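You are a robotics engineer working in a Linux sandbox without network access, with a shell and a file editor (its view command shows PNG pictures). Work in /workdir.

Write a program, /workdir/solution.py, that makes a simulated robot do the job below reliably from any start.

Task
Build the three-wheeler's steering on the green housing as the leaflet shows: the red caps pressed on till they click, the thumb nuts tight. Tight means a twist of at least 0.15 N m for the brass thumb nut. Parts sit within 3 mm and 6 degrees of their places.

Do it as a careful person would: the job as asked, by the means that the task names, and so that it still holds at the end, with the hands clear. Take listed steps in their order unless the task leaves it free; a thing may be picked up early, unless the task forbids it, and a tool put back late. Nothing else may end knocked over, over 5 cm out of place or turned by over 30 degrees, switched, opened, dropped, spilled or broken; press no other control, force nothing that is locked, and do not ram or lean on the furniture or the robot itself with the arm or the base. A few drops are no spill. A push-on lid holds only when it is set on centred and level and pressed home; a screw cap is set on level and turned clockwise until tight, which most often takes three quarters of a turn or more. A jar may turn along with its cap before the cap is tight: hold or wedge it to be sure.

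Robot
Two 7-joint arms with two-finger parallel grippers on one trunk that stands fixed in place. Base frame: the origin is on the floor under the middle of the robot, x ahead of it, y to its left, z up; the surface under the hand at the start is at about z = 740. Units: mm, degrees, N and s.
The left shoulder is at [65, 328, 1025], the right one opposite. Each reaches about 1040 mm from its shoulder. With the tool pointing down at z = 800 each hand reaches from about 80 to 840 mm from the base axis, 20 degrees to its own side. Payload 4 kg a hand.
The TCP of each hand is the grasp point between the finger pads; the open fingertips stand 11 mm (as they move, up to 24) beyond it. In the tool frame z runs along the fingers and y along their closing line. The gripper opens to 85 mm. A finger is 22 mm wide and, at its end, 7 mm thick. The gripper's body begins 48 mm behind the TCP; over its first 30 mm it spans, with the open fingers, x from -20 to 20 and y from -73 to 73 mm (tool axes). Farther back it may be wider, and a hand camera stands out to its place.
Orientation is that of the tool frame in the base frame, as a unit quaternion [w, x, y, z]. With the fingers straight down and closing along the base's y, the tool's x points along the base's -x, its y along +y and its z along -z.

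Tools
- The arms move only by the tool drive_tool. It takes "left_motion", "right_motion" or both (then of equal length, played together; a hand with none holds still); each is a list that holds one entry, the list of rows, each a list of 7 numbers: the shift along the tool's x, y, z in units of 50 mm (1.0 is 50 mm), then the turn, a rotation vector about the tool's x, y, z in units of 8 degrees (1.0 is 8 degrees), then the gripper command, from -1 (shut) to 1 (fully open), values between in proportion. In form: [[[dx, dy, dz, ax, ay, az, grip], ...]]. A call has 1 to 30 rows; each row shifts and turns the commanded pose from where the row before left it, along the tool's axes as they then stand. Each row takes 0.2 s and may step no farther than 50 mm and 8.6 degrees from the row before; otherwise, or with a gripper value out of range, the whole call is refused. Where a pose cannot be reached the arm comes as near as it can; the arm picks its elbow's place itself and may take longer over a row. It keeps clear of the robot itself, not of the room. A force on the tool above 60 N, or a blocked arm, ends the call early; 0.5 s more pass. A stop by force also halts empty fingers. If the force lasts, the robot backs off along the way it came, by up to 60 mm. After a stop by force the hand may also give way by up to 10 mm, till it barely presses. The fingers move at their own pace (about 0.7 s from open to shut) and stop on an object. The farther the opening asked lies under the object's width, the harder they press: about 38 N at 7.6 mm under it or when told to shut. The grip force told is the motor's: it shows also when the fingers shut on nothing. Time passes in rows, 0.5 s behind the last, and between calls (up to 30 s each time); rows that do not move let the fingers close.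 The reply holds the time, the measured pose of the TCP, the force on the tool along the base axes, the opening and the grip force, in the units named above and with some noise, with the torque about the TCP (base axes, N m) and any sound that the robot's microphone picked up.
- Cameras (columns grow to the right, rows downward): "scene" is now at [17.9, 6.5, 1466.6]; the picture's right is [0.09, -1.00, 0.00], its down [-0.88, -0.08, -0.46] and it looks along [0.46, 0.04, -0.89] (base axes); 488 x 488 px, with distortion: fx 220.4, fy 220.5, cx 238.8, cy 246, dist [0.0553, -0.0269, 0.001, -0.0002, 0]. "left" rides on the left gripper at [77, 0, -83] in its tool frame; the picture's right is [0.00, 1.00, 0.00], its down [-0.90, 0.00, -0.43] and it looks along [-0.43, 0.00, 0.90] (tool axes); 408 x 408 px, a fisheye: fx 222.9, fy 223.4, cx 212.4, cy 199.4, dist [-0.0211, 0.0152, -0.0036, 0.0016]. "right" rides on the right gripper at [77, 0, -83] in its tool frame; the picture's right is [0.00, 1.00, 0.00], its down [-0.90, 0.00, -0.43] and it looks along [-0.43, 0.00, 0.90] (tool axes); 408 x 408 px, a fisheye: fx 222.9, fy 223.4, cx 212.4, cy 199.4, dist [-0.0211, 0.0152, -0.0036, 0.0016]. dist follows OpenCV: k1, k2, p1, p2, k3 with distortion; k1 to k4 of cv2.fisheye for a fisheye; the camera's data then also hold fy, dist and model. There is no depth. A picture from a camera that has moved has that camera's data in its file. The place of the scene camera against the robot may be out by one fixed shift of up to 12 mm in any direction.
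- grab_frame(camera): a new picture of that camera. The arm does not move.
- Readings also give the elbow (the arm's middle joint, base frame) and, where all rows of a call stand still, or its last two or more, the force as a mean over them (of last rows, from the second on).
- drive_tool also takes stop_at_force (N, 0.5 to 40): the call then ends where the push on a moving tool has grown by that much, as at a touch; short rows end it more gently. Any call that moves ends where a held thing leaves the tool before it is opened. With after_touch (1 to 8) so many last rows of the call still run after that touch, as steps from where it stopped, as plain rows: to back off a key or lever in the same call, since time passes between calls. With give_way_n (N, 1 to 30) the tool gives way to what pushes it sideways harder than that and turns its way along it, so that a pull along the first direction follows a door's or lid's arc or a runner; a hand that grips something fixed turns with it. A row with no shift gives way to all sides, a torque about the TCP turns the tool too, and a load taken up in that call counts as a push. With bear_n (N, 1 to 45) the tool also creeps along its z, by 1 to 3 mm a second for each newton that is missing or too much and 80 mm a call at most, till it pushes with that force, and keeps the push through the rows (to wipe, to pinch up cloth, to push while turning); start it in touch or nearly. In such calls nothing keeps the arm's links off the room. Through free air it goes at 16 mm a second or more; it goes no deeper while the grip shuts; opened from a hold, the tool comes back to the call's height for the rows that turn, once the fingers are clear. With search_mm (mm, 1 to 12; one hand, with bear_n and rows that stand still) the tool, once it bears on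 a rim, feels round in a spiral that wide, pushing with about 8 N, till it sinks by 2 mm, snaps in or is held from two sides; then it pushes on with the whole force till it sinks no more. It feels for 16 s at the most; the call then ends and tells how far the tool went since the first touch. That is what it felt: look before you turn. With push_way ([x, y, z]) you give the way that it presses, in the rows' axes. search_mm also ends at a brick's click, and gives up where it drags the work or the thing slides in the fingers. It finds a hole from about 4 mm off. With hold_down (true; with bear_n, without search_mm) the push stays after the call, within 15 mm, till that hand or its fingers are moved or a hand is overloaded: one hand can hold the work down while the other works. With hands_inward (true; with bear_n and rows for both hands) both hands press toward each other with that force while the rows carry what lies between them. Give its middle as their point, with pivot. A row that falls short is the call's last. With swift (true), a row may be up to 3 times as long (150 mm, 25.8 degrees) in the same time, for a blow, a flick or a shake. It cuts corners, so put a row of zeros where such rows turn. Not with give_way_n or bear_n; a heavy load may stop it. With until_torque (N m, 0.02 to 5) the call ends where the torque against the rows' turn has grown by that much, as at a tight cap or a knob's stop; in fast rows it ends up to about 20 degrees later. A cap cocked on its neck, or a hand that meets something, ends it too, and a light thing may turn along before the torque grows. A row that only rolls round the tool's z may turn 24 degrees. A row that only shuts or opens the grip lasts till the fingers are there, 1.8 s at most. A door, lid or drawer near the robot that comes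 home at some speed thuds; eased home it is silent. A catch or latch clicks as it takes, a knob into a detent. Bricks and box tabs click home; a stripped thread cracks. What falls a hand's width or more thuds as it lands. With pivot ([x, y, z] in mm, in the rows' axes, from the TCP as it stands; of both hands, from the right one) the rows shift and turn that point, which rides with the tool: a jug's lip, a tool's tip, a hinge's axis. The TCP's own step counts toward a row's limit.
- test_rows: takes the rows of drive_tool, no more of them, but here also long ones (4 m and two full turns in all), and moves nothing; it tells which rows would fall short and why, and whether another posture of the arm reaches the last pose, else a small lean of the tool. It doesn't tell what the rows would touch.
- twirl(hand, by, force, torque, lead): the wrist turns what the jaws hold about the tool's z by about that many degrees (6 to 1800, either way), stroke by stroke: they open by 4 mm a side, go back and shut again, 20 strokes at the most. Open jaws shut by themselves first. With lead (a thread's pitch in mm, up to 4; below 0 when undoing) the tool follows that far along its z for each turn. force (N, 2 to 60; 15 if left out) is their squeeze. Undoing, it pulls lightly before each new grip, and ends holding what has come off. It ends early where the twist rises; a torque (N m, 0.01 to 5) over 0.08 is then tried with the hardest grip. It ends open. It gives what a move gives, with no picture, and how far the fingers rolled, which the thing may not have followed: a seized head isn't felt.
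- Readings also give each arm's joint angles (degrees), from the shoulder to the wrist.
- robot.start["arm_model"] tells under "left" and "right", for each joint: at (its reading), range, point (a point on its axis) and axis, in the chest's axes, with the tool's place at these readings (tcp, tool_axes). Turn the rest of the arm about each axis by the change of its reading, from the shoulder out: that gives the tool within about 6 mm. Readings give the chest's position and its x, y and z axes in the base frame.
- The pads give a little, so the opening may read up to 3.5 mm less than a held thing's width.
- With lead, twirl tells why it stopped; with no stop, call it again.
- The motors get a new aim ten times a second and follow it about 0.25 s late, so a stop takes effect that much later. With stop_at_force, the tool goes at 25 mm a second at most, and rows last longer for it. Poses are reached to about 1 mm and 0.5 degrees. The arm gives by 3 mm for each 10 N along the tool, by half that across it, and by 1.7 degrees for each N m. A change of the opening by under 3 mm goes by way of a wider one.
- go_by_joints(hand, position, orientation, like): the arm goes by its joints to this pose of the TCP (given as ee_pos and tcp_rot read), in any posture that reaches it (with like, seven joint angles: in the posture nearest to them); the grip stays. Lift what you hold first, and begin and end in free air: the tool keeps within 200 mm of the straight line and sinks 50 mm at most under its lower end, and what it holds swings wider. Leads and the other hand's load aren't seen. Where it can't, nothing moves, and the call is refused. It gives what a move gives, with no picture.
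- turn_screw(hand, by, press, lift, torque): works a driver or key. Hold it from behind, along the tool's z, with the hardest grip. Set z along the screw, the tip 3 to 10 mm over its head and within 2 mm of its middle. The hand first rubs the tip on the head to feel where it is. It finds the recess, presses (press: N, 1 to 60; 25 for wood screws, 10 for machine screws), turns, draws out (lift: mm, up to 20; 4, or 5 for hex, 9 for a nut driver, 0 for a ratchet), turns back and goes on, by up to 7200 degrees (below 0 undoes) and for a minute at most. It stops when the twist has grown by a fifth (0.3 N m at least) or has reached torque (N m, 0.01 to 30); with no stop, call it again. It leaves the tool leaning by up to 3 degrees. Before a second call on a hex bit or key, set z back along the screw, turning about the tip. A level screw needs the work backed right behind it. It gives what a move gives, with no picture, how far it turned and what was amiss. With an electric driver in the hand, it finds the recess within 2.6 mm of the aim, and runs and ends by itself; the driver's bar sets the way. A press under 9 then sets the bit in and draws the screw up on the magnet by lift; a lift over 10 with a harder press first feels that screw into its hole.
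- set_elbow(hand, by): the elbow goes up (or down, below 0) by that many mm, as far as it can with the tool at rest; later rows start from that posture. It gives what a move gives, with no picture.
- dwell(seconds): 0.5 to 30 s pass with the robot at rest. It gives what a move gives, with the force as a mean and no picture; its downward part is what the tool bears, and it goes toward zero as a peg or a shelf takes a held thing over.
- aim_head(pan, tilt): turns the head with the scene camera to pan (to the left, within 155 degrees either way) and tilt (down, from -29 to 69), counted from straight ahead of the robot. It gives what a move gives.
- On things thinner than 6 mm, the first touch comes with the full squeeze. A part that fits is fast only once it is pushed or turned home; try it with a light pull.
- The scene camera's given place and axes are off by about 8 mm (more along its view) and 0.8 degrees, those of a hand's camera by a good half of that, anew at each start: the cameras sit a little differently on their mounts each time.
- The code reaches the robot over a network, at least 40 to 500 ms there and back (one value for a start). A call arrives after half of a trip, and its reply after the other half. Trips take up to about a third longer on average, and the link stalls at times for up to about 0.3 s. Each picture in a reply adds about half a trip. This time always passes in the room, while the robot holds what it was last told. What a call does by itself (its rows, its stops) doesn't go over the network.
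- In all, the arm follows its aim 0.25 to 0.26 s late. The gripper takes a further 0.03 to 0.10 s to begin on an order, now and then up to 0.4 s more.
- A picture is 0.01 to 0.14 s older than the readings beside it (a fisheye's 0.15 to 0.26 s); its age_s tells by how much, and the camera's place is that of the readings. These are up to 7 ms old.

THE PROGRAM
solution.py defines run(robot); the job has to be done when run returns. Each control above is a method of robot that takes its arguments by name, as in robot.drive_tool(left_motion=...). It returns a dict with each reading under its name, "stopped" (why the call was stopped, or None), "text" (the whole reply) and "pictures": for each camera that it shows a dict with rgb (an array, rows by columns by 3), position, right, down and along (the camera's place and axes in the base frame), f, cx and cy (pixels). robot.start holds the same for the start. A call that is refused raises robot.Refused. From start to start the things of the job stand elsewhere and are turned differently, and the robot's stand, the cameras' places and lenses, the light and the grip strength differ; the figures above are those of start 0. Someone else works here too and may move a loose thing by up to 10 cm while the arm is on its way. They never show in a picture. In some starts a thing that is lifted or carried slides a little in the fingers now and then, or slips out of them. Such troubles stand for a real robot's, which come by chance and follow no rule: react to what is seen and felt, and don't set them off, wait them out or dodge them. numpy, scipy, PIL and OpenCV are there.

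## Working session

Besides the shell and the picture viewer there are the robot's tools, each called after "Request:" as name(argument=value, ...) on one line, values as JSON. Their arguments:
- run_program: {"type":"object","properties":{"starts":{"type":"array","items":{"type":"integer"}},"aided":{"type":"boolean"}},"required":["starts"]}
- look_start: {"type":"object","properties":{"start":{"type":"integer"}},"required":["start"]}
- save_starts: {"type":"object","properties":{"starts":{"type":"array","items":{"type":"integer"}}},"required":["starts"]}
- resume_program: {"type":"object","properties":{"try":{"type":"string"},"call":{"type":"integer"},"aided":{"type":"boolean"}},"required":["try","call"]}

Start 0 reads:
time: 0.0
left_ee_pos: [399.9, 368.6, 1096.8]
left_tcp_rot: [0.001, -0.001, 1.0, 0.0]
left_ft_force: [0.5, 0.0, -0.1]
left_wrist_torque: [-0.02, -0.03, 0.0]
left_opening: 85.4
left_finger_force: 0.1
left_joint angles: [111.8, -40.1, 69.6, 94.4, 37.7, 99.4, 139.4]
left_elbow: [166.3, 573.7, 1352.2]
right_ee_pos: [447.7, -104.8, 1114.7]
right_tcp_rot: [0.0, 0.0, 1.0, 0.0]
right_ft_force: [-0.2, -0.7, -0.5]
right_wrist_torque: [0.01, 0.0, 0.0]
right_opening: 85.2
right_finger_force: 0.1
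right_joint angles: [14.9, 20.3, -23.3, 70.8, 7.9, 90.5, 143.2]
right_elbow: [201.8, -297.7, 1423.4]
chest position: [-0.1, -0.1, 1024.9]
chest axes: [[1.0, 0.0004, 0.0], [-0.0004, 1.0, 0.0], [0.0, 0.0, 1.0]]
head pan, tilt: [5.0, 62.5]
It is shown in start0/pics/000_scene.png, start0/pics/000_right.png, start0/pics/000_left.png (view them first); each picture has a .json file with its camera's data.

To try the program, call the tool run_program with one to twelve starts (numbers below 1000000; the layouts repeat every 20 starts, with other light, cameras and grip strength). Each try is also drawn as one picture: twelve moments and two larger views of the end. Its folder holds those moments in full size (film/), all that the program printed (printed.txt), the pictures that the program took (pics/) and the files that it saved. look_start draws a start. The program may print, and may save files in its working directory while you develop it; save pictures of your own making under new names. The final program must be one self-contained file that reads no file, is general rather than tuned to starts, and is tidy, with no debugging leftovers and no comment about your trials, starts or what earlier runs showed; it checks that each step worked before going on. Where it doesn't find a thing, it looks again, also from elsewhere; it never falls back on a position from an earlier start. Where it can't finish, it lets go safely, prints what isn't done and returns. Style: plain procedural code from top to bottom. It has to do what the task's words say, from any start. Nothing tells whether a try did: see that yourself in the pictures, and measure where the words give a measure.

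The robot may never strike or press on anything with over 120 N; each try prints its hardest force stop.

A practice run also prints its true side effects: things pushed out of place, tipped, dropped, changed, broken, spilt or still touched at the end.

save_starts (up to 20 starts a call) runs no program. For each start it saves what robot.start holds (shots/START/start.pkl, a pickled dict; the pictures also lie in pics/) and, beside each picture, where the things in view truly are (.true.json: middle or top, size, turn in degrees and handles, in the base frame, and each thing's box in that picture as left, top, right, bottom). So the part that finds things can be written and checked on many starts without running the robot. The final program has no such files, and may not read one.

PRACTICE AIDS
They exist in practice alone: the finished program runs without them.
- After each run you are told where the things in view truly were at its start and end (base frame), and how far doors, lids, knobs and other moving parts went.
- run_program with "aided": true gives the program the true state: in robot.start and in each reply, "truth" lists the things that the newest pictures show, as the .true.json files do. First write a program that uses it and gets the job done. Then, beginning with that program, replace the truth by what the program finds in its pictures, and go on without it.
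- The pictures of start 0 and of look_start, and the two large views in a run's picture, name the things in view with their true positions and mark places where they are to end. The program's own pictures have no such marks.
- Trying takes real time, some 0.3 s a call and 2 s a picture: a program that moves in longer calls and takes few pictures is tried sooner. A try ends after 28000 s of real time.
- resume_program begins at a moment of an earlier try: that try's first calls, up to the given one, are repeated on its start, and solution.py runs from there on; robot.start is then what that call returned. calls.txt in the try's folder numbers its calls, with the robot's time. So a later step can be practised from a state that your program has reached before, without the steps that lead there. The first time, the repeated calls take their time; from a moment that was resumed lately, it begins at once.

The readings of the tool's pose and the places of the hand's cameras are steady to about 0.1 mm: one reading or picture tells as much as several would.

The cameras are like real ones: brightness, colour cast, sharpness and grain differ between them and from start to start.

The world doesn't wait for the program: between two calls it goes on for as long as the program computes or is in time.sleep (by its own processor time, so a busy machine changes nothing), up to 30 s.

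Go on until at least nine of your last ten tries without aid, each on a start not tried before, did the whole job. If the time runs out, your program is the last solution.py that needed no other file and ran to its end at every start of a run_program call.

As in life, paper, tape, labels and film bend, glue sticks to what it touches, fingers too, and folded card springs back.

```bash
cd /workdir && ls -laR . | head -50 && cat start0/pics/*.json; nproc; python3 -V
```

```text
.:
total 16
drwxr-xr-x  4 agent agent 4096 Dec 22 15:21 .
drwxr-xr-x 22 root  root  4096 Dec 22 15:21 ..
drwxr-xr-x  2 agent agent 4096 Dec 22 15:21 pics
drwxr-xr-x  3 agent agent 4096 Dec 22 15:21 start0

./pics:
total 8
drwxr-xr-x 2 agent agent 4096 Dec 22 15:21 .
drwxr-xr-x 4 agent agent 4096 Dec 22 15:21 ..

./start0:
total 12
drwxr-xr-x 3 agent agent 4096 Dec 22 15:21 .
drwxr-xr-x 4 agent agent 4096 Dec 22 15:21 ..
drwxr-xr-x 2 agent agent 4096 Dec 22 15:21 pics

./start0/pics:
total 784
drwxr-xr-x 2 agent agent   4096 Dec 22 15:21 .
drwxr-xr-x 3 agent agent   4096 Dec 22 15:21 ..
-rw-r--r-- 1 agent agent    271 Jan  1  1970 000_left.json
-rw-r--r-- 1 agent agent 233330 Jan  1  1970 000_left.png
-rw-r--r-- 1 agent agent    271 Jan  1  1970 000_right.json
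-rw-r--r-- 1 agent agent 229811 Jan  1  1970 000_right.png
-rw-r--r-- 1 agent agent    270 Jan  1  1970 000_scene.json
-rw-r--r-- 1 agent agent 313448 Jan  1  1970 000_scene.png
{"position": [323.0, 368.4, 1178.8], "right": [-0.0039, 1.0, -0.0002], "down": [0.9027, 0.0036, 0.4302], "along": [0.4302, 0.0015, -0.9027], "f": 222.9, "cx": 212.4, "cy": 199.4, "fy": 223.4, "dist": [-0.0211, 0.0152, -0.0036, 0.0016], "model": "fisheye", "age_s": 0.199}{"position": [370.5, -105.5, 1197.5], "right": [-0.0025, 1.0, 0.0004], "down": [0.9031, 0.0021, 0.4293], "along": [0.4293, 0.0014, -0.9031], "f": 222.9, "cx": 212.4, "cy": 199.4, "fy": 223.4, "dist": [-0.0211, 0.0152, -0.0036, 0.0016], "model": "fisheye", "age_s": 0.188}{"position": [17.9, 6.5, 1466.6], "right": [0.0873, -0.9962, 0.0], "down": [-0.8833, -0.0774, -0.4623], "along": [0.4606, 0.0404, -0.8867], "f": 220.4, "cx": 238.8, "cy": 246.0, "fy": 220.5, "dist": [0.0553, -0.0269, 0.001, -0.0002, 0], "model": "radial", "age_s": 0.09}2
Python 3.13.15
```

View /workdir/start0/pics/000_scene.png

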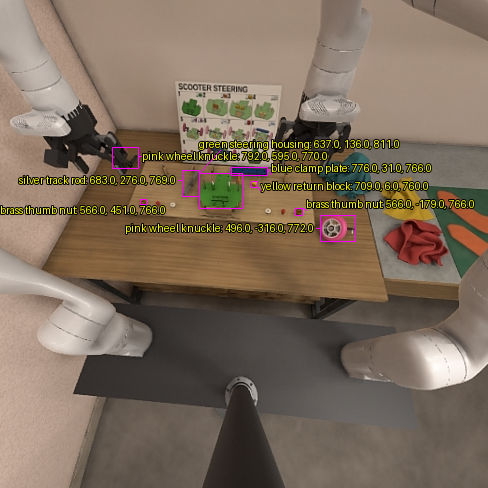

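View /workdir/start0/pics/000_right.png

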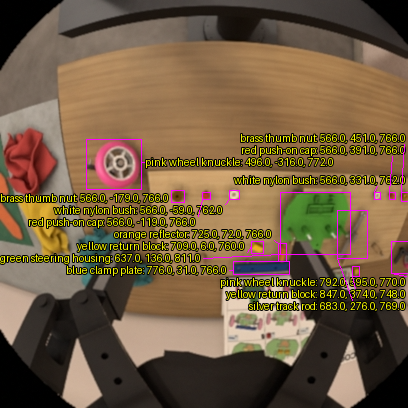

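View /workdir/start0/pics/000_left.png

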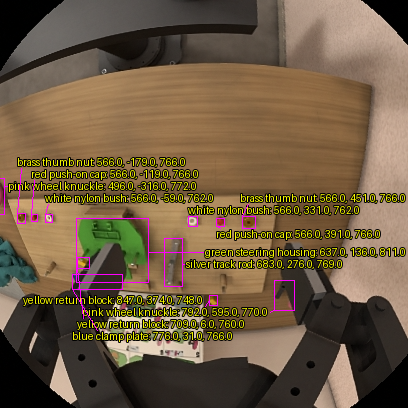

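Request:
save_starts(starts=[0,1,2,3,4,5,6,7,8,9,10,11,12,13,14,15,16,17,18,19])

```text
shots/0: start.pkl, pics/000_scene.true.json, pics/000_right.true.json, pics/000_left.true.json
shots/1: start.pkl, pics/000_scene.true.json, pics/000_right.true.json, pics/000_left.true.json
shots/2: start.pkl, pics/000_scene.true.json, pics/000_right.true.json, pics/000_left.true.json
shots/3: start.pkl, pics/000_scene.true.json, pics/000_right.true.json, pics/000_left.true.json
shots/4: start.pkl, pics/000_scene.true.json, pics/000_right.true.json, pics/000_left.true.json
shots/5: start.pkl, pics/000_scene.true.json, pics/000_right.true.json, pics/000_left.true.json
shots/6: start.pkl, pics/000_scene.true.json, pics/000_right.true.json, pics/000_left.true.json
shots/7: start.pkl, pics/000_scene.true.json, pics/000_right.true.json, pics/000_left.true.json
shots/8: start.pkl, pics/000_scene.true.json, pics/000_right.true.json, pics/000_left.true.json
shots/9: start.pkl, pics/000_scene.true.json, pics/000_right.true.json, pics/000_left.true.json
shots/10: start.pkl, pics/000_scene.true.json, pics/000_right.true.json, pics/000_left.true.json
shots/11: start.pkl, pics/000_scene.true.json, pics/000_right.true.json, pics/000_left.true.json
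shots/12: start.pkl, pics/000_scene.true.json, pics/000_right.true.json, pics/000_left.true.json
shots/13: start.pkl, pics/000_scene.true.json, pics/000_right.true.json, pics/000_left.true.json
shots/14: start.pkl, pics/000_scene.true.json, pics/000_right.true.json, pics/000_left.true.json
shots/15: start.pkl, pics/000_scene.true.json, pics/000_right.true.json, pics/000_left.true.json
shots/16: start.pkl, pics/000_scene.true.json, pics/000_right.true.json, pics/000_left.true.json
shots/17: start.pkl, pics/000_scene.true.json, pics/000_right.true.json, pics/000_left.true.json
shots/18: start.pkl, pics/000_scene.true.json, pics/000_right.true.json, pics/000_left.true.json
shots/19: start.pkl, pics/000_scene.true.json, pics/000_right.true.json, pics/000_left.true.json
```

Request:
look_start(start=1)

```text
time: 0.0
left_ee_pos: [476.7, 261.4, 1020.7]
left_tcp_rot: [0.0, 0.0, 1.0, 0.0]
left_ft_force: [0.1, -0.2, -0.6]
left_wrist_torque: [-0.03, 0.0, 0.02]
left_opening: 85.2
left_finger_force: 0.1
left_joint angles: [-19.2, 21.8, -40.4, 89.9, 14.5, 73.7, 156.7]
left_elbow: [201.1, 386.4, 1415.2]
right_ee_pos: [431.6, -158.8, 1064.8]
right_tcp_rot: [0.0, 0.0, 1.0, 0.0]
right_ft_force: [0.2, -0.3, 0.7]
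right_wrist_torque: [0.01, 0.03, -0.01]
right_opening: 85.1
right_finger_force: 0.1
right_joint angles: [-7.6, 19.0, -44.9, 86.0, 13.5, 80.6, 142.1]
right_elbow: [190.8, -353.1, 1421.9]
chest position: [0.0, -0.1, 1024.8]
chest axes: [[1.0, 0.0004, 0.0], [-0.0004, 1.0, 0.0], [0.0, 0.0, 1.0]]
head pan, tilt: [-4.7, 52.9]
pictures: runs/002_start1/pics/000_scene.png, runs/002_start1/pics/000_right.png, runs/002_start1/pics/000_left.png
```

```bash
cd /workdir && python3 -c "
import json
for c in ['scene','right','left']:
    d=json.load(open(f'shots/0/pics/000_{c}.true.json'))
    print(c, type(d))
    if isinstance(d,dict):
        for k,v in d.items():
            if isinstance(v,list):
                for t in v: print('  ',t)
            else: print(k,v)
    else:
        for t in d: print('  ',t)
import pickle
s=pickle.load(open('shots/0/start.pkl','rb'))
for k,v in s.items():
    if k!='pictures': print(k,v)
print({k:(v if k!='rgb' else v.shape) for k,v in s['pictures']['scene'].items()})
"; ls shots/0/pics
```

```text
scene <class 'dict'>
time_s 0.0
   {'name': 'white nylon bush', 'centre': [566.0, 331.0, 762.0], 'size': [21.0, 20.0, 4.0], 'yaw': -90.0, 'tilt': 0, 'foot_top_z': [760.0, 764.0]}
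   {'name': 'pink wheel knuckle', 'centre': [792.0, 595.0, 770.0], 'size': [71.0, 107.0, 99.0], 'yaw': -103.0, 'tilt': 145, 'foot_top_z': [709.0, 831.0], 'box': [112, 147, 138, 168]}
   {'name': 'yellow return block', 'centre': [847.0, 374.0, 748.0], 'size': [26.0, 16.0, 16.0], 'yaw': -150.0, 'tilt': 0, 'foot_top_z': [740.0, 756.0]}
   {'name': 'white nylon bush', 'centre': [566.0, -59.0, 762.0], 'size': [21.0, 20.0, 4.0], 'yaw': -90.0, 'tilt': 0, 'foot_top_z': [760.0, 764.0]}
   {'name': 'pink wheel knuckle', 'centre': [496.0, -316.0, 772.0], 'size': [71.0, 107.0, 99.0], 'yaw': 120.0, 'tilt': 125, 'foot_top_z': [692.0, 852.0], 'box': [320, 215, 355, 241]}
   {'name': 'yellow return block', 'centre': [709.0, 6.0, 760.0], 'size': [26.0, 16.0, 16.0], 'yaw': 58.0, 'tilt': 0, 'foot_top_z': [752.0, 768.0], 'box': [251, 181, 257, 187]}
   {'name': 'silver track rod', 'centre': [683.0, 276.0, 769.0], 'size': [155.0, 19.0, 35.0], 'yaw': -13.0, 'tilt': 0, 'foot_top_z': [752.0, 787.0], 'box': [182, 170, 199, 196]}
   {'name': 'blue clamp plate', 'centre': [776.0, 31.0, 766.0], 'size': [164.0, 32.0, 8.0], 'yaw': -90.0, 'tilt': 0, 'foot_top_z': [762.0, 770.0], 'box': [231, 167, 267, 175]}
   {'name': 'orange reflector', 'centre': [725.0, 72.0, 766.0], 'size': [40.0, 7.0, 28.0], 'yaw': -179.0, 'tilt': 0, 'foot_top_z': [752.0, 780.0]}
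   {'name': 'red push-on cap', 'centre': [566.0, 391.0, 766.0], 'size': [15.0, 15.0, 12.0], 'yaw': 90.0, 'tilt': 0, 'foot_top_z': [760.0, 772.0]}
   {'name': 'brass thumb nut', 'centre': [566.0, 451.0, 766.0], 'size': [25.0, 24.0, 13.0], 'yaw': 90.0, 'tilt': 0, 'foot_top_z': [760.0, 773.0], 'box': [140, 199, 146, 204]}
   {'name': 'red push-on cap', 'centre': [566.0, -119.0, 766.0], 'size': [15.0, 15.0, 12.0], 'yaw': 90.0, 'tilt': 0, 'foot_top_z': [760.0, 772.0]}
   {'name': 'brass thumb nut', 'centre': [566.0, -179.0, 766.0], 'size': [25.0, 24.0, 13.0], 'yaw': 90.0, 'tilt': 0, 'foot_top_z': [760.0, 773.0], 'box': [295, 208, 302, 215]}
   {'name': 'green steering housing', 'centre': [637.0, 136.0, 811.0], 'size': [170.0, 177.0, 55.0], 'yaw': -90.0, 'tilt': 0, 'foot_top_z': [784.0, 839.0], 'box': [199, 173, 242, 208]}
right <class 'dict'>
time_s 0.0
   {'name': 'white nylon bush', 'centre': [566.0, 331.0, 762.0], 'size': [21.0, 20.0, 4.0], 'yaw': -90.0, 'tilt': 0, 'foot_top_z': [760.0, 764.0], 'box': [374, 192, 380, 199]}
   {'name': 'pink wheel knuckle', 'centre': [792.0, 595.0, 770.0], 'size': [71.0, 107.0, 99.0], 'yaw': -103.0, 'tilt': 145, 'foot_top_z': [709.0, 831.0], 'box': [391, 241, 421, 273]}
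   {'name': 'yellow return block', 'centre': [847.0, 374.0, 748.0], 'size': [26.0, 16.0, 16.0], 'yaw': -150.0, 'tilt': 0, 'foot_top_z': [740.0, 756.0], 'box': [352, 266, 359, 276]}
   {'name': 'white nylon bush', 'centre': [566.0, -59.0, 762.0], 'size': [21.0, 20.0, 4.0], 'yaw': -90.0, 'tilt': 0, 'foot_top_z': [760.0, 764.0], 'box': [229, 190, 239, 199]}
   {'name': 'pink wheel knuckle', 'centre': [496.0, -316.0, 772.0], 'size': [71.0, 107.0, 99.0], 'yaw': 120.0, 'tilt': 125, 'foot_top_z': [692.0, 852.0], 'box': [86, 139, 141, 189]}
   {'name': 'yellow return block', 'centre': [709.0, 6.0, 760.0], 'size': [26.0, 16.0, 16.0], 'yaw': 58.0, 'tilt': 0, 'foot_top_z': [752.0, 768.0], 'box': [251, 241, 263, 253]}
   {'name': 'silver track rod', 'centre': [683.0, 276.0, 769.0], 'size': [155.0, 19.0, 35.0], 'yaw': -13.0, 'tilt': 0, 'foot_top_z': [752.0, 787.0], 'box': [337, 210, 367, 258]}
   {'name': 'blue clamp plate', 'centre': [776.0, 31.0, 766.0], 'size': [164.0, 32.0, 8.0], 'yaw': -90.0, 'tilt': 0, 'foot_top_z': [762.0, 770.0], 'box': [233, 261, 289, 274]}
   {'name': 'orange reflector', 'centre': [725.0, 72.0, 766.0], 'size': [40.0, 7.0, 28.0], 'yaw': -179.0, 'tilt': 0, 'foot_top_z': [752.0, 780.0], 'box': [278, 243, 286, 261]}
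   {'name': 'red push-on cap', 'centre': [566.0, 391.0, 766.0], 'size': [15.0, 15.0, 12.0], 'yaw': 90.0, 'tilt': 0, 'foot_top_z': [760.0, 772.0], 'box': [389, 192, 395, 199]}
   {'name': 'brass thumb nut', 'centre': [566.0, 451.0, 766.0], 'size': [25.0, 24.0, 13.0], 'yaw': 90.0, 'tilt': 0, 'foot_top_z': [760.0, 773.0], 'box': [401, 192, 408, 201]}
   {'name': 'red push-on cap', 'centre': [566.0, -119.0, 766.0], 'size': [15.0, 15.0, 12.0], 'yaw': 90.0, 'tilt': 0, 'foot_top_z': [760.0, 772.0], 'box': [202, 192, 210, 199]}
   {'name': 'brass thumb nut', 'centre': [566.0, -179.0, 766.0], 'size': [25.0, 24.0, 13.0], 'yaw': 90.0, 'tilt': 0, 'foot_top_z': [760.0, 773.0], 'box': [171, 190, 184, 202]}
   {'name': 'green steering housing', 'centre': [637.0, 136.0, 811.0], 'size': [170.0, 177.0, 55.0], 'yaw': -90.0, 'tilt': 0, 'foot_top_z': [784.0, 839.0], 'box': [280, 192, 350, 254]}
left <class 'dict'>
time_s 0.0
   {'name': 'white nylon bush', 'centre': [566.0, 331.0, 762.0], 'size': [21.0, 20.0, 4.0], 'yaw': -90.0, 'tilt': 0, 'foot_top_z': [760.0, 764.0], 'box': [188, 216, 197, 226]}
   {'name': 'pink wheel knuckle', 'centre': [792.0, 595.0, 770.0], 'size': [71.0, 107.0, 99.0], 'yaw': -103.0, 'tilt': 145, 'foot_top_z': [709.0, 831.0], 'box': [274, 280, 294, 310]}
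   {'name': 'yellow return block', 'centre': [847.0, 374.0, 748.0], 'size': [26.0, 16.0, 16.0], 'yaw': -150.0, 'tilt': 0, 'foot_top_z': [740.0, 756.0], 'box': [209, 295, 217, 305]}
   {'name': 'white nylon bush', 'centre': [566.0, -59.0, 762.0], 'size': [21.0, 20.0, 4.0], 'yaw': -90.0, 'tilt': 0, 'foot_top_z': [760.0, 764.0], 'box': [45, 214, 52, 222]}
   {'name': 'pink wheel knuckle', 'centre': [496.0, -316.0, 772.0], 'size': [71.0, 107.0, 99.0], 'yaw': 120.0, 'tilt': 125, 'foot_top_z': [692.0, 852.0], 'box': [-25, 178, 4, 214]}
   {'name': 'yellow return block', 'centre': [709.0, 6.0, 760.0], 'size': [26.0, 16.0, 16.0], 'yaw': 58.0, 'tilt': 0, 'foot_top_z': [752.0, 768.0], 'box': [77, 257, 89, 268]}
   {'name': 'silver track rod', 'centre': [683.0, 276.0, 769.0], 'size': [155.0, 19.0, 35.0], 'yaw': -13.0, 'tilt': 0, 'foot_top_z': [752.0, 787.0], 'box': [164, 238, 182, 286]}
   {'name': 'blue clamp plate', 'centre': [776.0, 31.0, 766.0], 'size': [164.0, 32.0, 8.0], 'yaw': -90.0, 'tilt': 0, 'foot_top_z': [762.0, 770.0], 'box': [72, 274, 122, 289]}
   {'name': 'orange reflector', 'centre': [725.0, 72.0, 766.0], 'size': [40.0, 7.0, 28.0], 'yaw': -179.0, 'tilt': 0, 'foot_top_z': [752.0, 780.0]}
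   {'name': 'red push-on cap', 'centre': [566.0, 391.0, 766.0], 'size': [15.0, 15.0, 12.0], 'yaw': 90.0, 'tilt': 0, 'foot_top_z': [760.0, 772.0], 'box': [216, 218, 224, 226]}
   {'name': 'brass thumb nut', 'centre': [566.0, 451.0, 766.0], 'size': [25.0, 24.0, 13.0], 'yaw': 90.0, 'tilt': 0, 'foot_top_z': [760.0, 773.0], 'box': [242, 216, 255, 228]}
   {'name': 'red push-on cap', 'centre': [566.0, -119.0, 766.0], 'size': [15.0, 15.0, 12.0], 'yaw': 90.0, 'tilt': 0, 'foot_top_z': [760.0, 772.0], 'box': [31, 214, 37, 221]}
   {'name': 'brass thumb nut', 'centre': [566.0, -179.0, 766.0], 'size': [25.0, 24.0, 13.0], 'yaw': 90.0, 'tilt': 0, 'foot_top_z': [760.0, 773.0], 'box': [17, 213, 25, 223]}
   {'name': 'green steering housing', 'centre': [637.0, 136.0, 811.0], 'size': [170.0, 177.0, 55.0], 'yaw': -90.0, 'tilt': 0, 'foot_top_z': [784.0, 839.0], 'box': [76, 218, 148, 282]}
stopped None
text time: 0.0
left_ee_pos: [399.9, 368.6, 1096.8]
left_tcp_rot: [0.001, -0.001, 1.0, 0.0]
left_ft_force: [0.5, 0.0, -0.1]
left_wrist_torque: [-0.02, -0.03, 0.0]
left_opening: 85.4
left_finger_force: 0.1
left_joint angles: [111.8, -40.1, 69.6, 94.4, 37.7, 99.4, 139.4]
left_elbow: [166.3, 573.7, 1352.2]
right_ee_pos: [447.7, -104.8, 1114.7]
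right_tcp_rot: [0.0, 0.0, 1.0, 0.0]
right_ft_force: [-0.2, -0.7, -0.5]
right_wrist_torque: [0.01, 0.0, 0.0]
right_opening: 85.2
right_finger_force: 0.1
right_joint angles: [14.9, 20.3, -23.3, 70.8, 7.9, 90.5, 143.2]
right_elbow: [201.8, -297.7, 1423.4]
chest position: [-0.1, -0.1, 1024.9]
chest axes: [[1.0, 0.0004, 0.0], [-0.0004, 1.0, 0.0], [0.0, 0.0, 1.0]]
head pan, tilt: [5.0, 62.5]
time 0.0
left_ee_pos [399.9, 368.6, 1096.8]
left_tcp_rot [0.001, -0.001, 1.0, 0.0]
left_ft_force [0.5, 0.0, -0.1]
left_wrist_torque [-0.02, -0.03, 0.0]
left_opening 85.4
left_finger_force 0.1
left_joint angles [111.8, -40.1, 69.6, 94.4, 37.7, 99.4, 139.4]
left_elbow [166.3, 573.7, 1352.2]
right_ee_pos [447.7, -104.8, 1114.7]
right_tcp_rot [0.0, 0.0, 1.0, 0.0]
right_ft_force [-0.2, -0.7, -0.5]
right_wrist_torque [0.01, 0.0, 0.0]
right_opening 85.2
right_finger_force 0.1
right_joint angles [14.9, 20.3, -23.3, 70.8, 7.9, 90.5, 143.2]
right_elbow [201.8, -297.7, 1423.4]
chest position [-0.1, -0.1, 1024.9]
chest axes [[1.0, 0.0004, 0.0], [-0.0004, 1.0, 0.0], [0.0, 0.0, 1.0]]
head pan, tilt [5.0, 62.5]
arm_model {'left': {'at': [111.83, -40.05, 69.62, 94.43, 37.72, 99.39, 139.42], 'range': [[-175.0, 175.0], [-126.0, 126.0], [-175.0, 175.0], [2.0, 145.0], [-175.0, 175.0], [-117.0, 117.0], [-175.0, 175.0]], 'point': [[60.0, 330.0, -128.4], [65.0, 328.0, 0.0], [121.3, 451.3, 161.0], [167.8, 573.5, 325.9], [320.4, 436.6, 364.0], [399.8, 368.6, 381.4], [399.9, 368.4, 213.9]], 'axis': [[0.0, 0.0, -1.0], [0.9283, -0.3719, 0.0], [0.2393, 0.5973, 0.7655], [0.5901, 0.5366, -0.6032], [0.7502, -0.6405, 0.1642], [0.6492, 0.7606, 0.0004], [0.0012, -0.0004, -1.0]], 'slides': [False, False, False, False, False, False, False], 'tcp': [400.1, 368.4, 71.9], 'tool_axes': [[-1.0, -0.0017, -0.0011], [-0.0017, 1.0, -0.0004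], [0.0012, -0.0004, -1.0]]}, 'right': {'at': [14.91, 20.27, -23.31, 70.75, 7.88, 90.5, 143.17], 'range': [[-175.0, 175.0], [-126.0, 126.0], [-175.0, 175.0], [2.0, 145.0], [-175.0, 175.0], [-117.0, 117.0], [-175.0, 175.0]], 'point': [[60.0, -330.0, -128.4], [61.4, -335.2, 0.0], [133.4, -322.6, 197.4], [200.1, -298.8, 395.6], [363.1, -168.8, 398.3], [447.7, -105.1, 399.2], [447.7, -104.9, 231.8]], 'axis': [[0.0, 0.0, 1.0], [-0.2573, 0.9663, 0.0], [-0.3347, -0.0891, -0.9381], [-0.595, 0.7919, 0.1371], [-0.8002, -0.5997, -0.0089], [-0.5997, 0.8002, 0.0], [-0.0002, -0.0001, 1.0]], 'slides': [False, False, False, False, False, False, False], 'tcp': [447.7, -104.9, 89.7], 'tool_axes': [[-1.0, -0.0003, -0.0002], [-0.0003, 1.0, 0.0001], [0.0002, 0.0001, -1.0]]}}
{'position': array([  17.9,    6.5, 1466.6]), 'right': array([ 0.0873, -0.9962,  0.    ]), 'down': array([-0.8833, -0.0774, -0.4623]), 'along': array([ 0.4606,  0.0404, -0.8867]), 'f': 220.4, 'cx': 238.8, 'cy': 246.0, 'fy': 220.5, 'dist': array([ 0.0553, -0.0269,  0.001 , -0.0002,  0.    ]), 'model': 'radial', 'age_s': 0.09, 'rgb': (488, 488, 3)}
000_left.json
000_left.png
000_left.true.json
000_right.json
000_right.png
000_right.true.json
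000_scene.json
000_scene.png
000_scene.true.json
```

View /workdir/runs/002_start1/pics/000_scene.png

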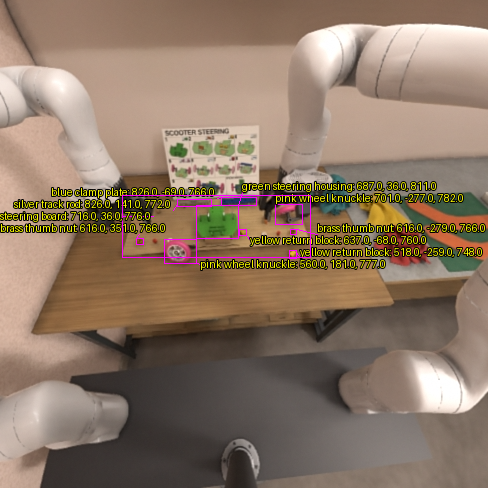

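```bash
cd /workdir && cat > tab.py <<'E'
import json,pickle
for s in range(20):
    seen={}
    for c in ['scene','right','left']:
        d=json.load(open(f'shots/{s}/pics/000_{c}.true.json'))
        for k,v in d.items():
            if isinstance(v,list):
                for t in v: seen[(t['name'],tuple(t.get('centre',t.get('top'))))]=t
    H=[t for k,t in seen.items() if 'housing' in k[0]][0]
    hx,hy,_=H['centre']
    print('START',s,'housing',H['centre'],H['yaw'])
    out=[]
    for k in sorted(seen):
        t=seen[k]
        if 'housing' in k[0]: continue
        c=k[1]
        if s>1 and any(w in k[0] for w in ['nut','cap','bush']): 
            out.append(f"{k[0].split()[-1][0]}{c[0]-hx:.0f},{c[1]-hy:.0f}"); continue
        out.append(f"{k[0].split()[-1]}({c[0]-hx:.0f},{c[1]-hy:.0f},{c[2]:.0f} y{t['yaw']:.0f} t{t['tilt']})")
    print('   ',' '.join(out))
E
python3 tab.py
```

```text
START 0 housing [637.0, 136.0, 811.0] -90.0
    plate(139,-105,766 y-90 t0) nut(-71,-315,766 y90 t0) nut(-71,315,766 y90 t0) reflector(88,-64,766 y-179 t0) knuckle(-141,-452,772 y120 t125) knuckle(155,459,770 y-103 t145) cap(-71,-255,766 y90 t0) cap(-71,255,766 y90 t0) rod(46,140,769 y-13 t0) bush(-71,-195,762 y-90 t0) bush(-71,195,762 y-90 t0) block(72,-130,760 y58 t0) block(210,238,748 y-150 t0)
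START 1 housing [687.0, 36.0, 811.0] -90.0
    plate(139,-105,766 y-90 t0) nut(-71,-315,766 y90 t0) nut(-71,315,766 y90 t0) reflector(13,-214,766 y-179 t0) knuckle(-127,145,777 y-11 t24) knuckle(14,-313,782 y12 t35) cap(-71,-255,766 y90 t0) cap(-71,255,766 y90 t0) rod(139,105,772 y-90 t0) board(29,0,776 y-90 t0) bush(-71,-195,762 y-90 t0) bush(-71,195,762 y-90 t0) block(-169,-295,748 y-56 t0) block(-50,-104,760 y-149 t0)
START 2 housing [637.0, 36.0, 811.0] -90.0
    plate(139,-105,766 y-90 t0) n-71,-315 n-71,315 reflector(-167,-51,754 y-177 t0) knuckle(56,-341,782 y-7 t35) knuckle(159,483,769 y-2 t90) c-71,-255 c-71,255 rod(-16,421,750 y-18 t106) board(29,0,776 y-90 t0) b-71,-195 b-71,195 block(-113,88,760 y-66 t0) block(-9,-317,760 y-90 t0)
START 3 housing [588.0, 86.0, 811.0] -90.0
    plate(138,-105,766 y-90 t0) n-72,-315 n-72,315 reflector(-110,24,766 y-92 t0) knuckle(70,-291,782 y-63 t35) knuckle(154,345,777 y-180 t24) c-72,-255 c-72,255 rod(138,105,772 y-90 t0) board(28,0,776 y-90 t0) b-72,-195 b-72,195 block(70,-63,760 y-99 t0) block(84,57,760 y32 t0)
START 4 housing [588.0, 86.0, 811.0] -90.0
    plate(138,-105,766 y-90 t0) n-72,-315 n-72,315 reflector(21,-157,766 y-171 t0) knuckle(34,-362,782 y131 t35) knuckle(242,315,770 y-12 t36) c-72,-255 c-72,255 rod(-11,178,769 y-106 t0) board(28,0,776 y-90 t0) b-72,-195 b-72,195 block(-120,-234,760 y-31 t0) block(-30,375,760 y40 t0)
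START 5 housing [588.0, 36.0, 811.0] -90.0
    plate(138,-105,766 y-90 t0) n-72,-315 n-72,315 reflector(70,-50,766 y-85 t0) knuckle(113,466,770 y65 t36) knuckle(293,-236,777 y90 t91) c-72,-255 c-72,255 rod(67,216,769 y2 t0) board(28,0,776 y-90 t0) b-72,-195 b-72,195 block(-110,159,760 y24 t0) block(76,111,760 y-102 t0)
START 6 housing [587.0, 86.0, 811.0] -90.0
    plate(139,-105,766 y-90 t0) n-71,-315 n-71,315 reflector(18,-109,766 y-138 t0) knuckle(37,-265,782 y81 t35) knuckle(49,335,782 y18 t35) c-71,-255 c-71,255 rod(139,105,772 y-90 t0) board(29,0,776 y-90 t0) b-71,-195 b-71,195 block(89,-83,760 y6 t0) block(91,67,760 y-27 t0)
START 7 housing [587.0, 36.0, 811.0] -90.0
    plate(139,-105,766 y-90 t0) n-71,-315 n-71,315 reflector(-159,-316,754 y7 t0) knuckle(42,460,770 y145 t36) knuckle(124,-352,782 y73 t35) c-71,-255 c-71,255 rod(139,105,772 y-90 t0) board(29,0,776 y-90 t0) b-71,-195 b-71,195 block(50,-173,760 y-45 t0) block(120,219,760 y13 t0)
START 8 housing [588.0, 86.0, 811.0] -90.0
    plate(138,-105,766 y-90 t0) n-72,-315 n-72,315 reflector(-91,-78,766 y-170 t0) knuckle(58,216,782 y-11 t35) knuckle(180,-363,776 y39 t32) c-72,-255 c-72,255 rod(139,125,770 y66 t11) board(28,0,776 y-90 t0) b-72,-195 b-72,195 block(65,-114,760 y-16 t0) block(136,360,760 y115 t0)
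START 9 housing [588.0, -64.0, 811.0] -90.0
    plate(138,-105,766 y-90 t0) n-72,-315 n-72,315 reflector(60,-78,766 y71 t0) knuckle(-14,508,770 y-13 t145) knuckle(139,-325,782 y-168 t35) c-72,-255 c-72,255 rod(70,203,769 y166 t0) board(28,0,776 y-90 t0) b-72,-195 b-72,195 block(-139,259,748 y-7 t0) block(-23,-169,760 y47 t0)
START 10 housing [588.0, 36.0, 811.0] -90.0
    plate(138,-105,766 y-90 t0) n-72,-315 n-72,315 reflector(80,44,766 y-14 t0) knuckle(-131,209,777 y-2 t24) knuckle(247,-260,770 y-5 t145) c-72,-255 c-72,255 rod(120,183,770 y-84 t11) board(28,0,776 y-90 t0) b-72,-195 b-72,195 block(-136,-48,748 y79 t0) block(47,111,760 y95 t0)
START 11 housing [587.0, 36.0, 811.0] -90.0
    plate(139,-105,766 y-90 t0) n-71,-315 n-71,315 reflector(-70,-406,743 y125 t90) knuckle(-211,-86,770 y7 t35) knuckle(176,307,781 y-78 t35) c-71,-255 c-71,255 rod(63,165,769 y-39 t0) board(29,0,776 y-90 t0) leaflet(293,-1,873 y-90 t0) b-71,-195 b-71,195 block(-7,-379,760 y-177 t0) block(74,272,760 y162 t0)
START 12 housing [588.0, -14.0, 811.0] -90.0
    plate(138,-105,766 y-90 t0) n-72,-315 n-72,315 reflector(23,-306,766 y178 t0) knuckle(28,173,782 y-57 t35) knuckle(293,-238,770 y-32 t145) c-72,-255 c-72,255 rod(101,353,769 y-124 t0) board(28,0,776 y-90 t0) leaflet(290,0,873 y-90 t0) b-72,-195 b-72,195 block(-79,371,760 y4 t0) block(90,-80,760 y-179 t0)
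START 13 housing [638.0, 86.0, 811.0] -90.0
    plate(138,-105,766 y-90 t0) n-72,-315 n-72,315 reflector(-165,-201,754 y-74 t0) knuckle(31,-454,772 y-99 t125) knuckle(111,325,801 y-26 t3) c-72,-255 c-72,255 rod(-34,185,769 y92 t0) board(28,0,776 y-90 t0) b-72,-195 b-72,195 block(-136,-121,748 y-120 t0) block(-27,-108,760 y-83 t0)
START 14 housing [588.0, -14.0, 811.0] -90.0
    plate(138,-105,766 y-90 t0) n-72,-315 n-72,315 reflector(202,-303,754 y-2 t0) knuckle(61,-249,793 y178 t18) knuckle(156,355,777 y-180 t24) c-72,-255 c-72,255 rod(138,105,772 y-90 t0) board(28,0,776 y-90 t0) b-72,-195 b-72,195 block(-153,-70,748 y-8 t0) block(106,-388,755 y-57 t43)
START 15 housing [587.0, 36.0, 811.0] -90.0
    plate(139,-105,766 y-90 t0) n-71,-315 n-71,315 reflector(172,-227,766 y-177 t0) knuckle(115,-337,782 y101 t35) knuckle(159,359,777 y-96 t24) c-71,-255 c-71,255 rod(139,105,772 y-90 t0) board(29,0,776 y-90 t0) b-71,-195 b-71,195 block(-89,-411,748 y9 t0) block(2,333,760 y-141 t0)
START 16 housing [588.0, 36.0, 811.0] -90.0
    plate(138,-105,766 y-90 t0) n-72,-315 n-72,315 reflector(-146,-26,743 y44 t90) knuckle(19,-223,782 y-95 t35) knuckle(38,346,782 y-161 t35) c-72,-255 c-72,255 rod(84,155,770 y-16 t11) board(28,0,776 y-90 t0) b-72,-195 b-72,195 block(-146,148,748 y87 t90) block(64,-62,760 y-165 t0)
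START 17 housing [637.0, 86.0, 811.0] -90.0
    plate(139,-105,766 y-90 t0) n-71,-315 n-71,315 reflector(195,-283,754 y75 t0) knuckle(28,209,782 y83 t35) knuckle(48,-189,782 y-118 t35) c-71,-255 c-71,255 rod(149,82,772 y-76 t0) board(29,0,776 y-90 t0) b-71,-195 b-71,195 block(-139,-57,748 y-91 t0) block(-93,-399,748 y160 t0)
START 18 housing [588.0, -14.0, 811.0] -90.0
    plate(138,-105,766 y-90 t0) n-72,-315 n-72,315 reflector(-39,-117,766 y127 t0) knuckle(26,-271,782 y175 t35) knuckle(197,410,773 y84 t45) c-72,-255 c-72,255 rod(136,75,772 y91 t0) board(28,0,776 y-90 t0) b-72,-195 b-72,195 block(-100,-88,760 y-176 t0) block(74,-186,760 y167 t0)
START 19 housing [588.0, 36.0, 811.0] -90.0
    plate(138,-105,766 y-90 t0) n-72,-315 n-72,315 reflector(-171,-279,754 y70 t0) knuckle(76,449,770 y-41 t145) knuckle(215,-377,772 y109 t44) c-72,-255 c-72,255 rod(138,105,772 y-90 t0) board(28,0,776 y-90 t0) b-72,-195 b-72,195 block(-104,150,760 y-88 t0) block(-61,-402,748 y-124 t0)
```

```bash
cd /workdir && python3 -c "
import pickle,numpy as np
from PIL import Image
ims=[]
for s in range(20):
    st=pickle.load(open(f'shots/{s}/start.pkl','rb'))
    ims.append(st['pictures']['scene']['rgb'][70:330,44:444])
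M=np.vstack([np.hstack(ims[i*4:i*4+4]) for i in range(5)])
Image.fromarray(M).save('pics/m.png')
"
```

```text
(no output)
```

View /workdir/pics/m.png

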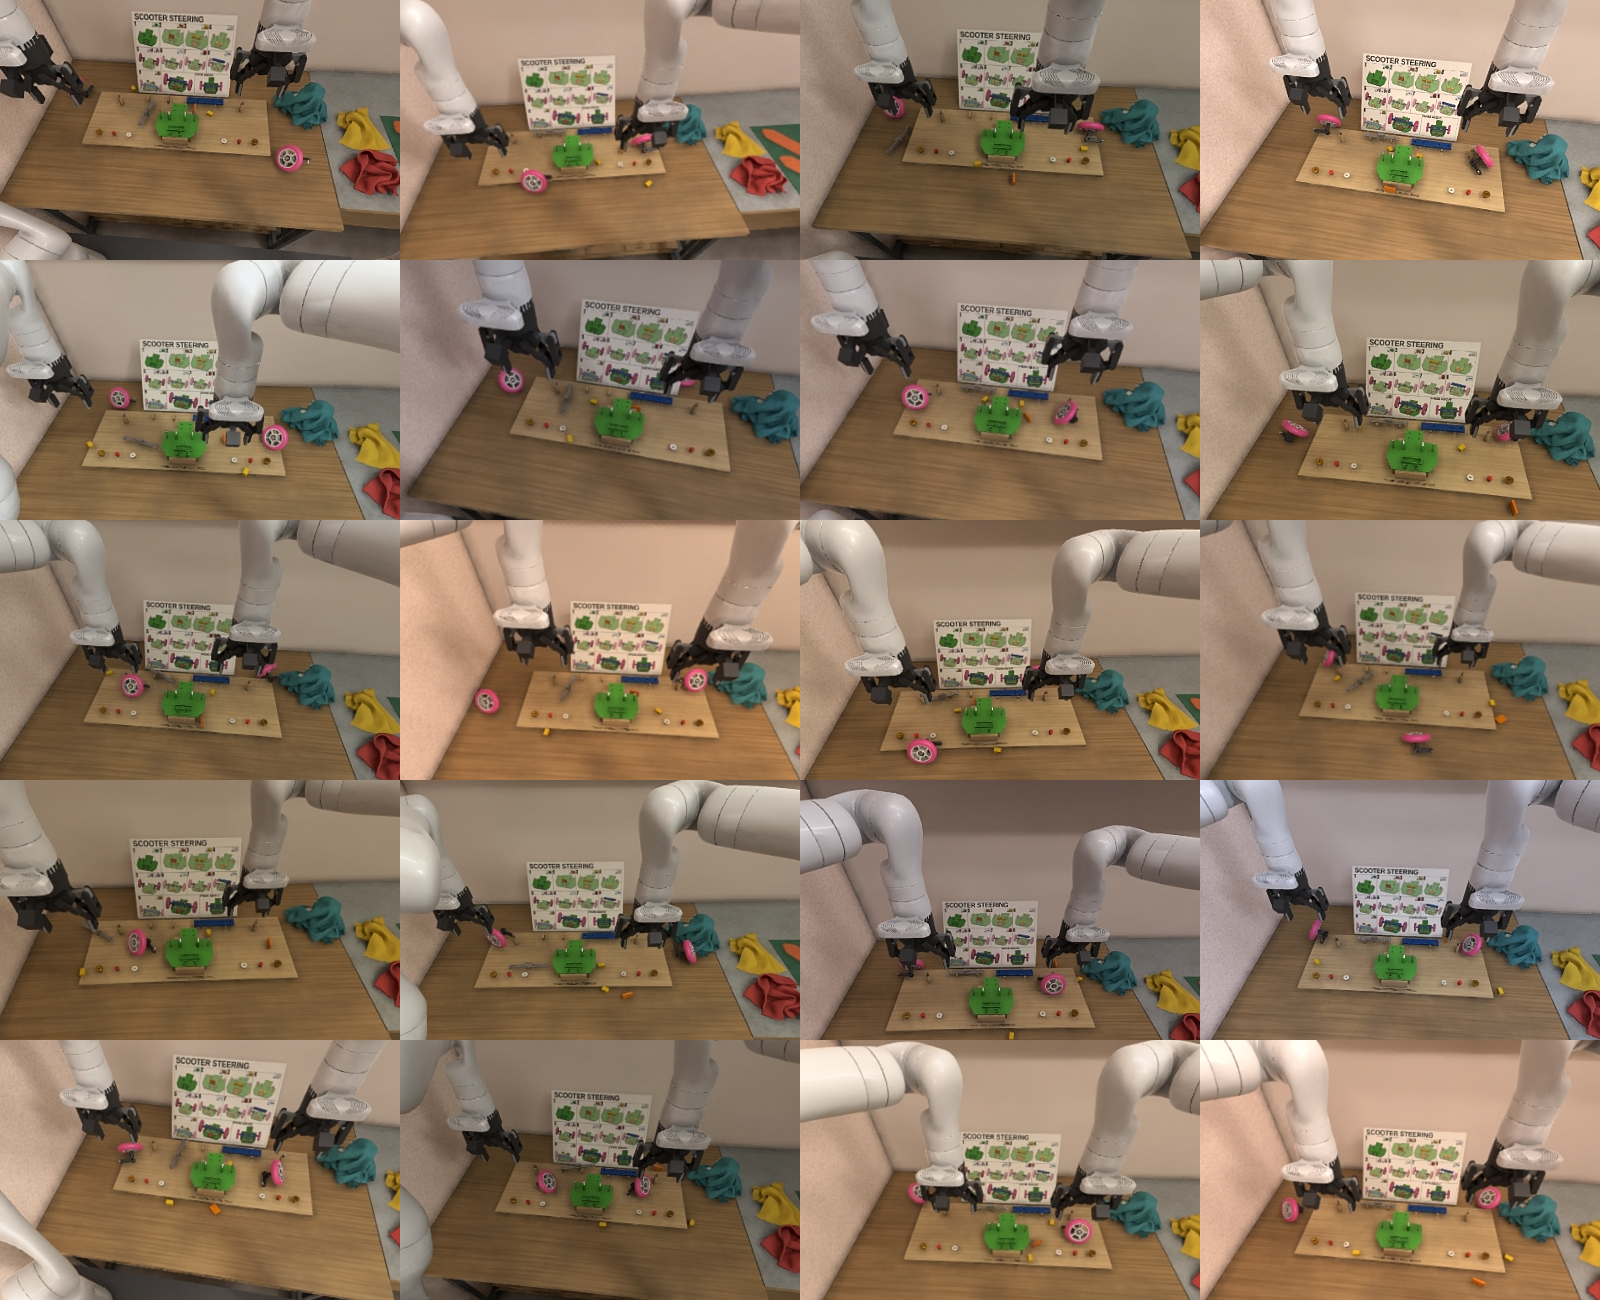

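```bash
cd /workdir && grep -h -o '{[^{]*leaflet[^}]*}' shots/11/pics/*.true.json | head -1; python3 - <<'E'
import json,glob
done=set()
for f in sorted(glob.glob('shots/*/pics/*.true.json')):
    d=json.load(open(f))
    for k,v in d.items():
        if isinstance(v,list):
            for t in v:
                if t['name'] not in done:
                    done.add(t['name']); print(k,f,t)
E
mkdir -p dev; cat > dev/base.py <<'E'
import numpy as np, cv2, pickle, time
from scipy.spatial.transform import Rotation as Rot

DOWN = np.diag([-1.0, 1.0, -1.0])
CAM_AT = np.array([77.0, 0, -83.0])
S = {}

def rz(a): return Rot.from_euler('z', a, degrees=True).as_matrix()
def ry(a): return Rot.from_euler('y', a, degrees=True).as_matrix()
def rx(a): return Rot.from_euler('x', a, degrees=True).as_matrix()
def unit(v): v = np.asarray(v, float); return v / np.linalg.norm(v)

def init(robot):
    S['robot'] = robot; S['r'] = robot.start; S['grip'] = {'left': 1.0, 'right': 1.0}; S['n'] = 0

def pose(hand):
    r = S['r']; w, x, y, z = r[hand + '_tcp_rot']
    return np.array(r[hand + '_ee_pos'], float), Rot.from_quat([x, y, z, w]).as_matrix()

def rows_to(p0, R0, p1, R1, g, step=45, turn=8):
    rv = Rot.from_matrix(R0.T @ R1).as_rotvec()
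    n = int(max(1, np.ceil(np.linalg.norm(p1 - p0) / step), np.ceil(np.degrees(np.linalg.norm(rv)) / turn)))
    rows = []; R = R0
    for i in range(n):
        rows.append([*(R.T @ (p1 - p0) / n / 50), *(np.degrees(rv) / n / 8), g])
        R = R @ Rot.from_rotvec(rv / n).as_matrix()
    return [[float(v) for v in r] for r in rows]

def drive(hand, rows, **kw):
    for i in range(0, len(rows), 30):
        S['r'] = S['robot'].drive_tool(**{hand + '_motion': [rows[i:i + 30]]}, **kw)
        if S['r']['stopped']:
            print('STOPPED', S['r']['stopped']); break
    return S['r']

def goto(hand, p, R=None, g=None, step=45, **kw):
    p0, R0 = pose(hand)
    if R is None: R = R0
    if g is not None: S['grip'][hand] = g
    r = drive(hand, rows_to(p0, R0, np.array(p, float), R, S['grip'][hand], step), **kw)
    p1, R1 = pose(hand)
    print('goto', hand, np.round(p, 1), 'err', np.round(p1 - p, 1), np.round(np.degrees(Rot.from_matrix(R1 @ R.T).as_rotvec()), 2))
    return r

def snap(cam, name=None):
    r = S['robot'].grab_frame(camera=cam)
    pic = r['pictures'][cam]
    S['n'] += 1
    pickle.dump({'pic': pic, 'r': {k: v for k, v in S['r'].items() if k != 'pictures'}, 'truth': r.get('truth'), 'cam': cam}, open(f"p{S['n']:03d}_{name or cam}.pkl", 'wb'))
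    return pic

def cam_pose(target, dist, yaw, pitch):
    """tool pose whose camera looks at target; pitch = angle of view below horizontal"""
    R = rz(yaw) @ ry(-(64.5 - pitch)) @ DOWN
    along = R @ np.array([-0.43, 0, 0.903])
    return np.array(target, float) - along * dist - R @ CAM_AT, R
E
cat > dev/t1.py <<'E'
def run(robot):
    init(robot)
    print(robot.start.keys())
    hx, hy = 637, 136
    p, R = cam_pose([hx + 290, hy, 860], 270, 0, 25)
    r = goto('left', p + [0, 0, 60], R)
    print(r['text'], r.keys(), r['pictures'].keys())
    goto('left', p, R); snap('left')
    for z in (950, 870, 800):
        for y in (120, 40, -40, -120):
            p, R = cam_pose([hx + 290 + (z - 873) * 0.25, hy + y, z - 30], 175, 0, 30 if z > 810 else 38)
            goto('left', p, R); snap('left')
E
cat dev/base.py dev/t1.py > solution.py
```

```text
{"name": "steering leaflet", "centre": [880.0, 35.0, 873.0], "size": [420.0, 193.0, 265.0], "yaw": -90.0, "tilt": 0, "foot_top_z": [740.0, 1005.0], "box": [58, 260, 231, 378]}
things shots/0/pics/000_left.true.json {'name': 'white nylon bush', 'centre': [566.0, 331.0, 762.0], 'size': [21.0, 20.0, 4.0], 'yaw': -90.0, 'tilt': 0, 'foot_top_z': [760.0, 764.0], 'box': [188, 216, 197, 226]}
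things shots/0/pics/000_left.true.json {'name': 'pink wheel knuckle', 'centre': [792.0, 595.0, 770.0], 'size': [71.0, 107.0, 99.0], 'yaw': -103.0, 'tilt': 145, 'foot_top_z': [709.0, 831.0], 'box': [274, 280, 294, 310]}
things shots/0/pics/000_left.true.json {'name': 'yellow return block', 'centre': [847.0, 374.0, 748.0], 'size': [26.0, 16.0, 16.0], 'yaw': -150.0, 'tilt': 0, 'foot_top_z': [740.0, 756.0], 'box': [209, 295, 217, 305]}
things shots/0/pics/000_left.true.json {'name': 'silver track rod', 'centre': [683.0, 276.0, 769.0], 'size': [155.0, 19.0, 35.0], 'yaw': -13.0, 'tilt': 0, 'foot_top_z': [752.0, 787.0], 'box': [164, 238, 182, 286]}
things shots/0/pics/000_left.true.json {'name': 'blue clamp plate', 'centre': [776.0, 31.0, 766.0], 'size': [164.0, 32.0, 8.0], 'yaw': -90.0, 'tilt': 0, 'foot_top_z': [762.0, 770.0], 'box': [72, 274, 122, 289]}
things shots/0/pics/000_left.true.json {'name': 'orange reflector', 'centre': [725.0, 72.0, 766.0], 'size': [40.0, 7.0, 28.0], 'yaw': -179.0, 'tilt': 0, 'foot_top_z': [752.0, 780.0]}
things shots/0/pics/000_left.true.json {'name': 'red push-on cap', 'centre': [566.0, 391.0, 766.0], 'size': [15.0, 15.0, 12.0], 'yaw': 90.0, 'tilt': 0, 'foot_top_z': [760.0, 772.0], 'box': [216, 218, 224, 226]}
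things shots/0/pics/000_left.true.json {'name': 'brass thumb nut', 'centre': [566.0, 451.0, 766.0], 'size': [25.0, 24.0, 13.0], 'yaw': 90.0, 'tilt': 0, 'foot_top_z': [760.0, 773.0], 'box': [242, 216, 255, 228]}
things shots/0/pics/000_left.true.json {'name': 'green steering housing', 'centre': [637.0, 136.0, 811.0], 'size': [170.0, 177.0, 55.0], 'yaw': -90.0, 'tilt': 0, 'foot_top_z': [784.0, 839.0], 'box': [76, 218, 148, 282]}
things shots/1/pics/000_left.true.json {'name': 'steering board', 'centre': [716.0, 36.0, 776.0], 'size': [760.0, 300.0, 72.0], 'yaw': -90.0, 'tilt': 0, 'foot_top_z': [740.0, 812.0], 'box': [-8, 194, 296, 304]}
things shots/11/pics/000_left.true.json {'name': 'steering leaflet', 'centre': [880.0, 35.0, 873.0], 'size': [420.0, 193.0, 265.0], 'yaw': -90.0, 'tilt': 0, 'foot_top_z': [740.0, 1005.0], 'box': [58, 260, 231, 378]}
```

```bash
cd /workdir && cat > dev/t1.py <<'E'
def run(robot):
    init(robot)
    print(robot.start.keys())
    hx, hy = 637, 136
    goto('right', [400,-300,1100])
    p, R = cam_pose([hx + 262, hy, 930], 270, 0, 20)
    r = goto('left', p + [0, 0, 60], R)
    print(r['text'], r.keys(), r['pictures'].keys())
    goto('left', p, R); snap('left')
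    for z in (960, 880, 810):
        for y in (140, 50, -50, -140):
            p, R = cam_pose([hx + 255 + (z - 873) * 0.45, hy + y, z], 160, 0, 22 if z > 820 else 35)
            goto('left', p, R, stop_at_force=None) if False else goto('left', p, R); snap('left')
E
cat dev/base.py dev/t1.py > solution.py
```

```text
(no output)
```

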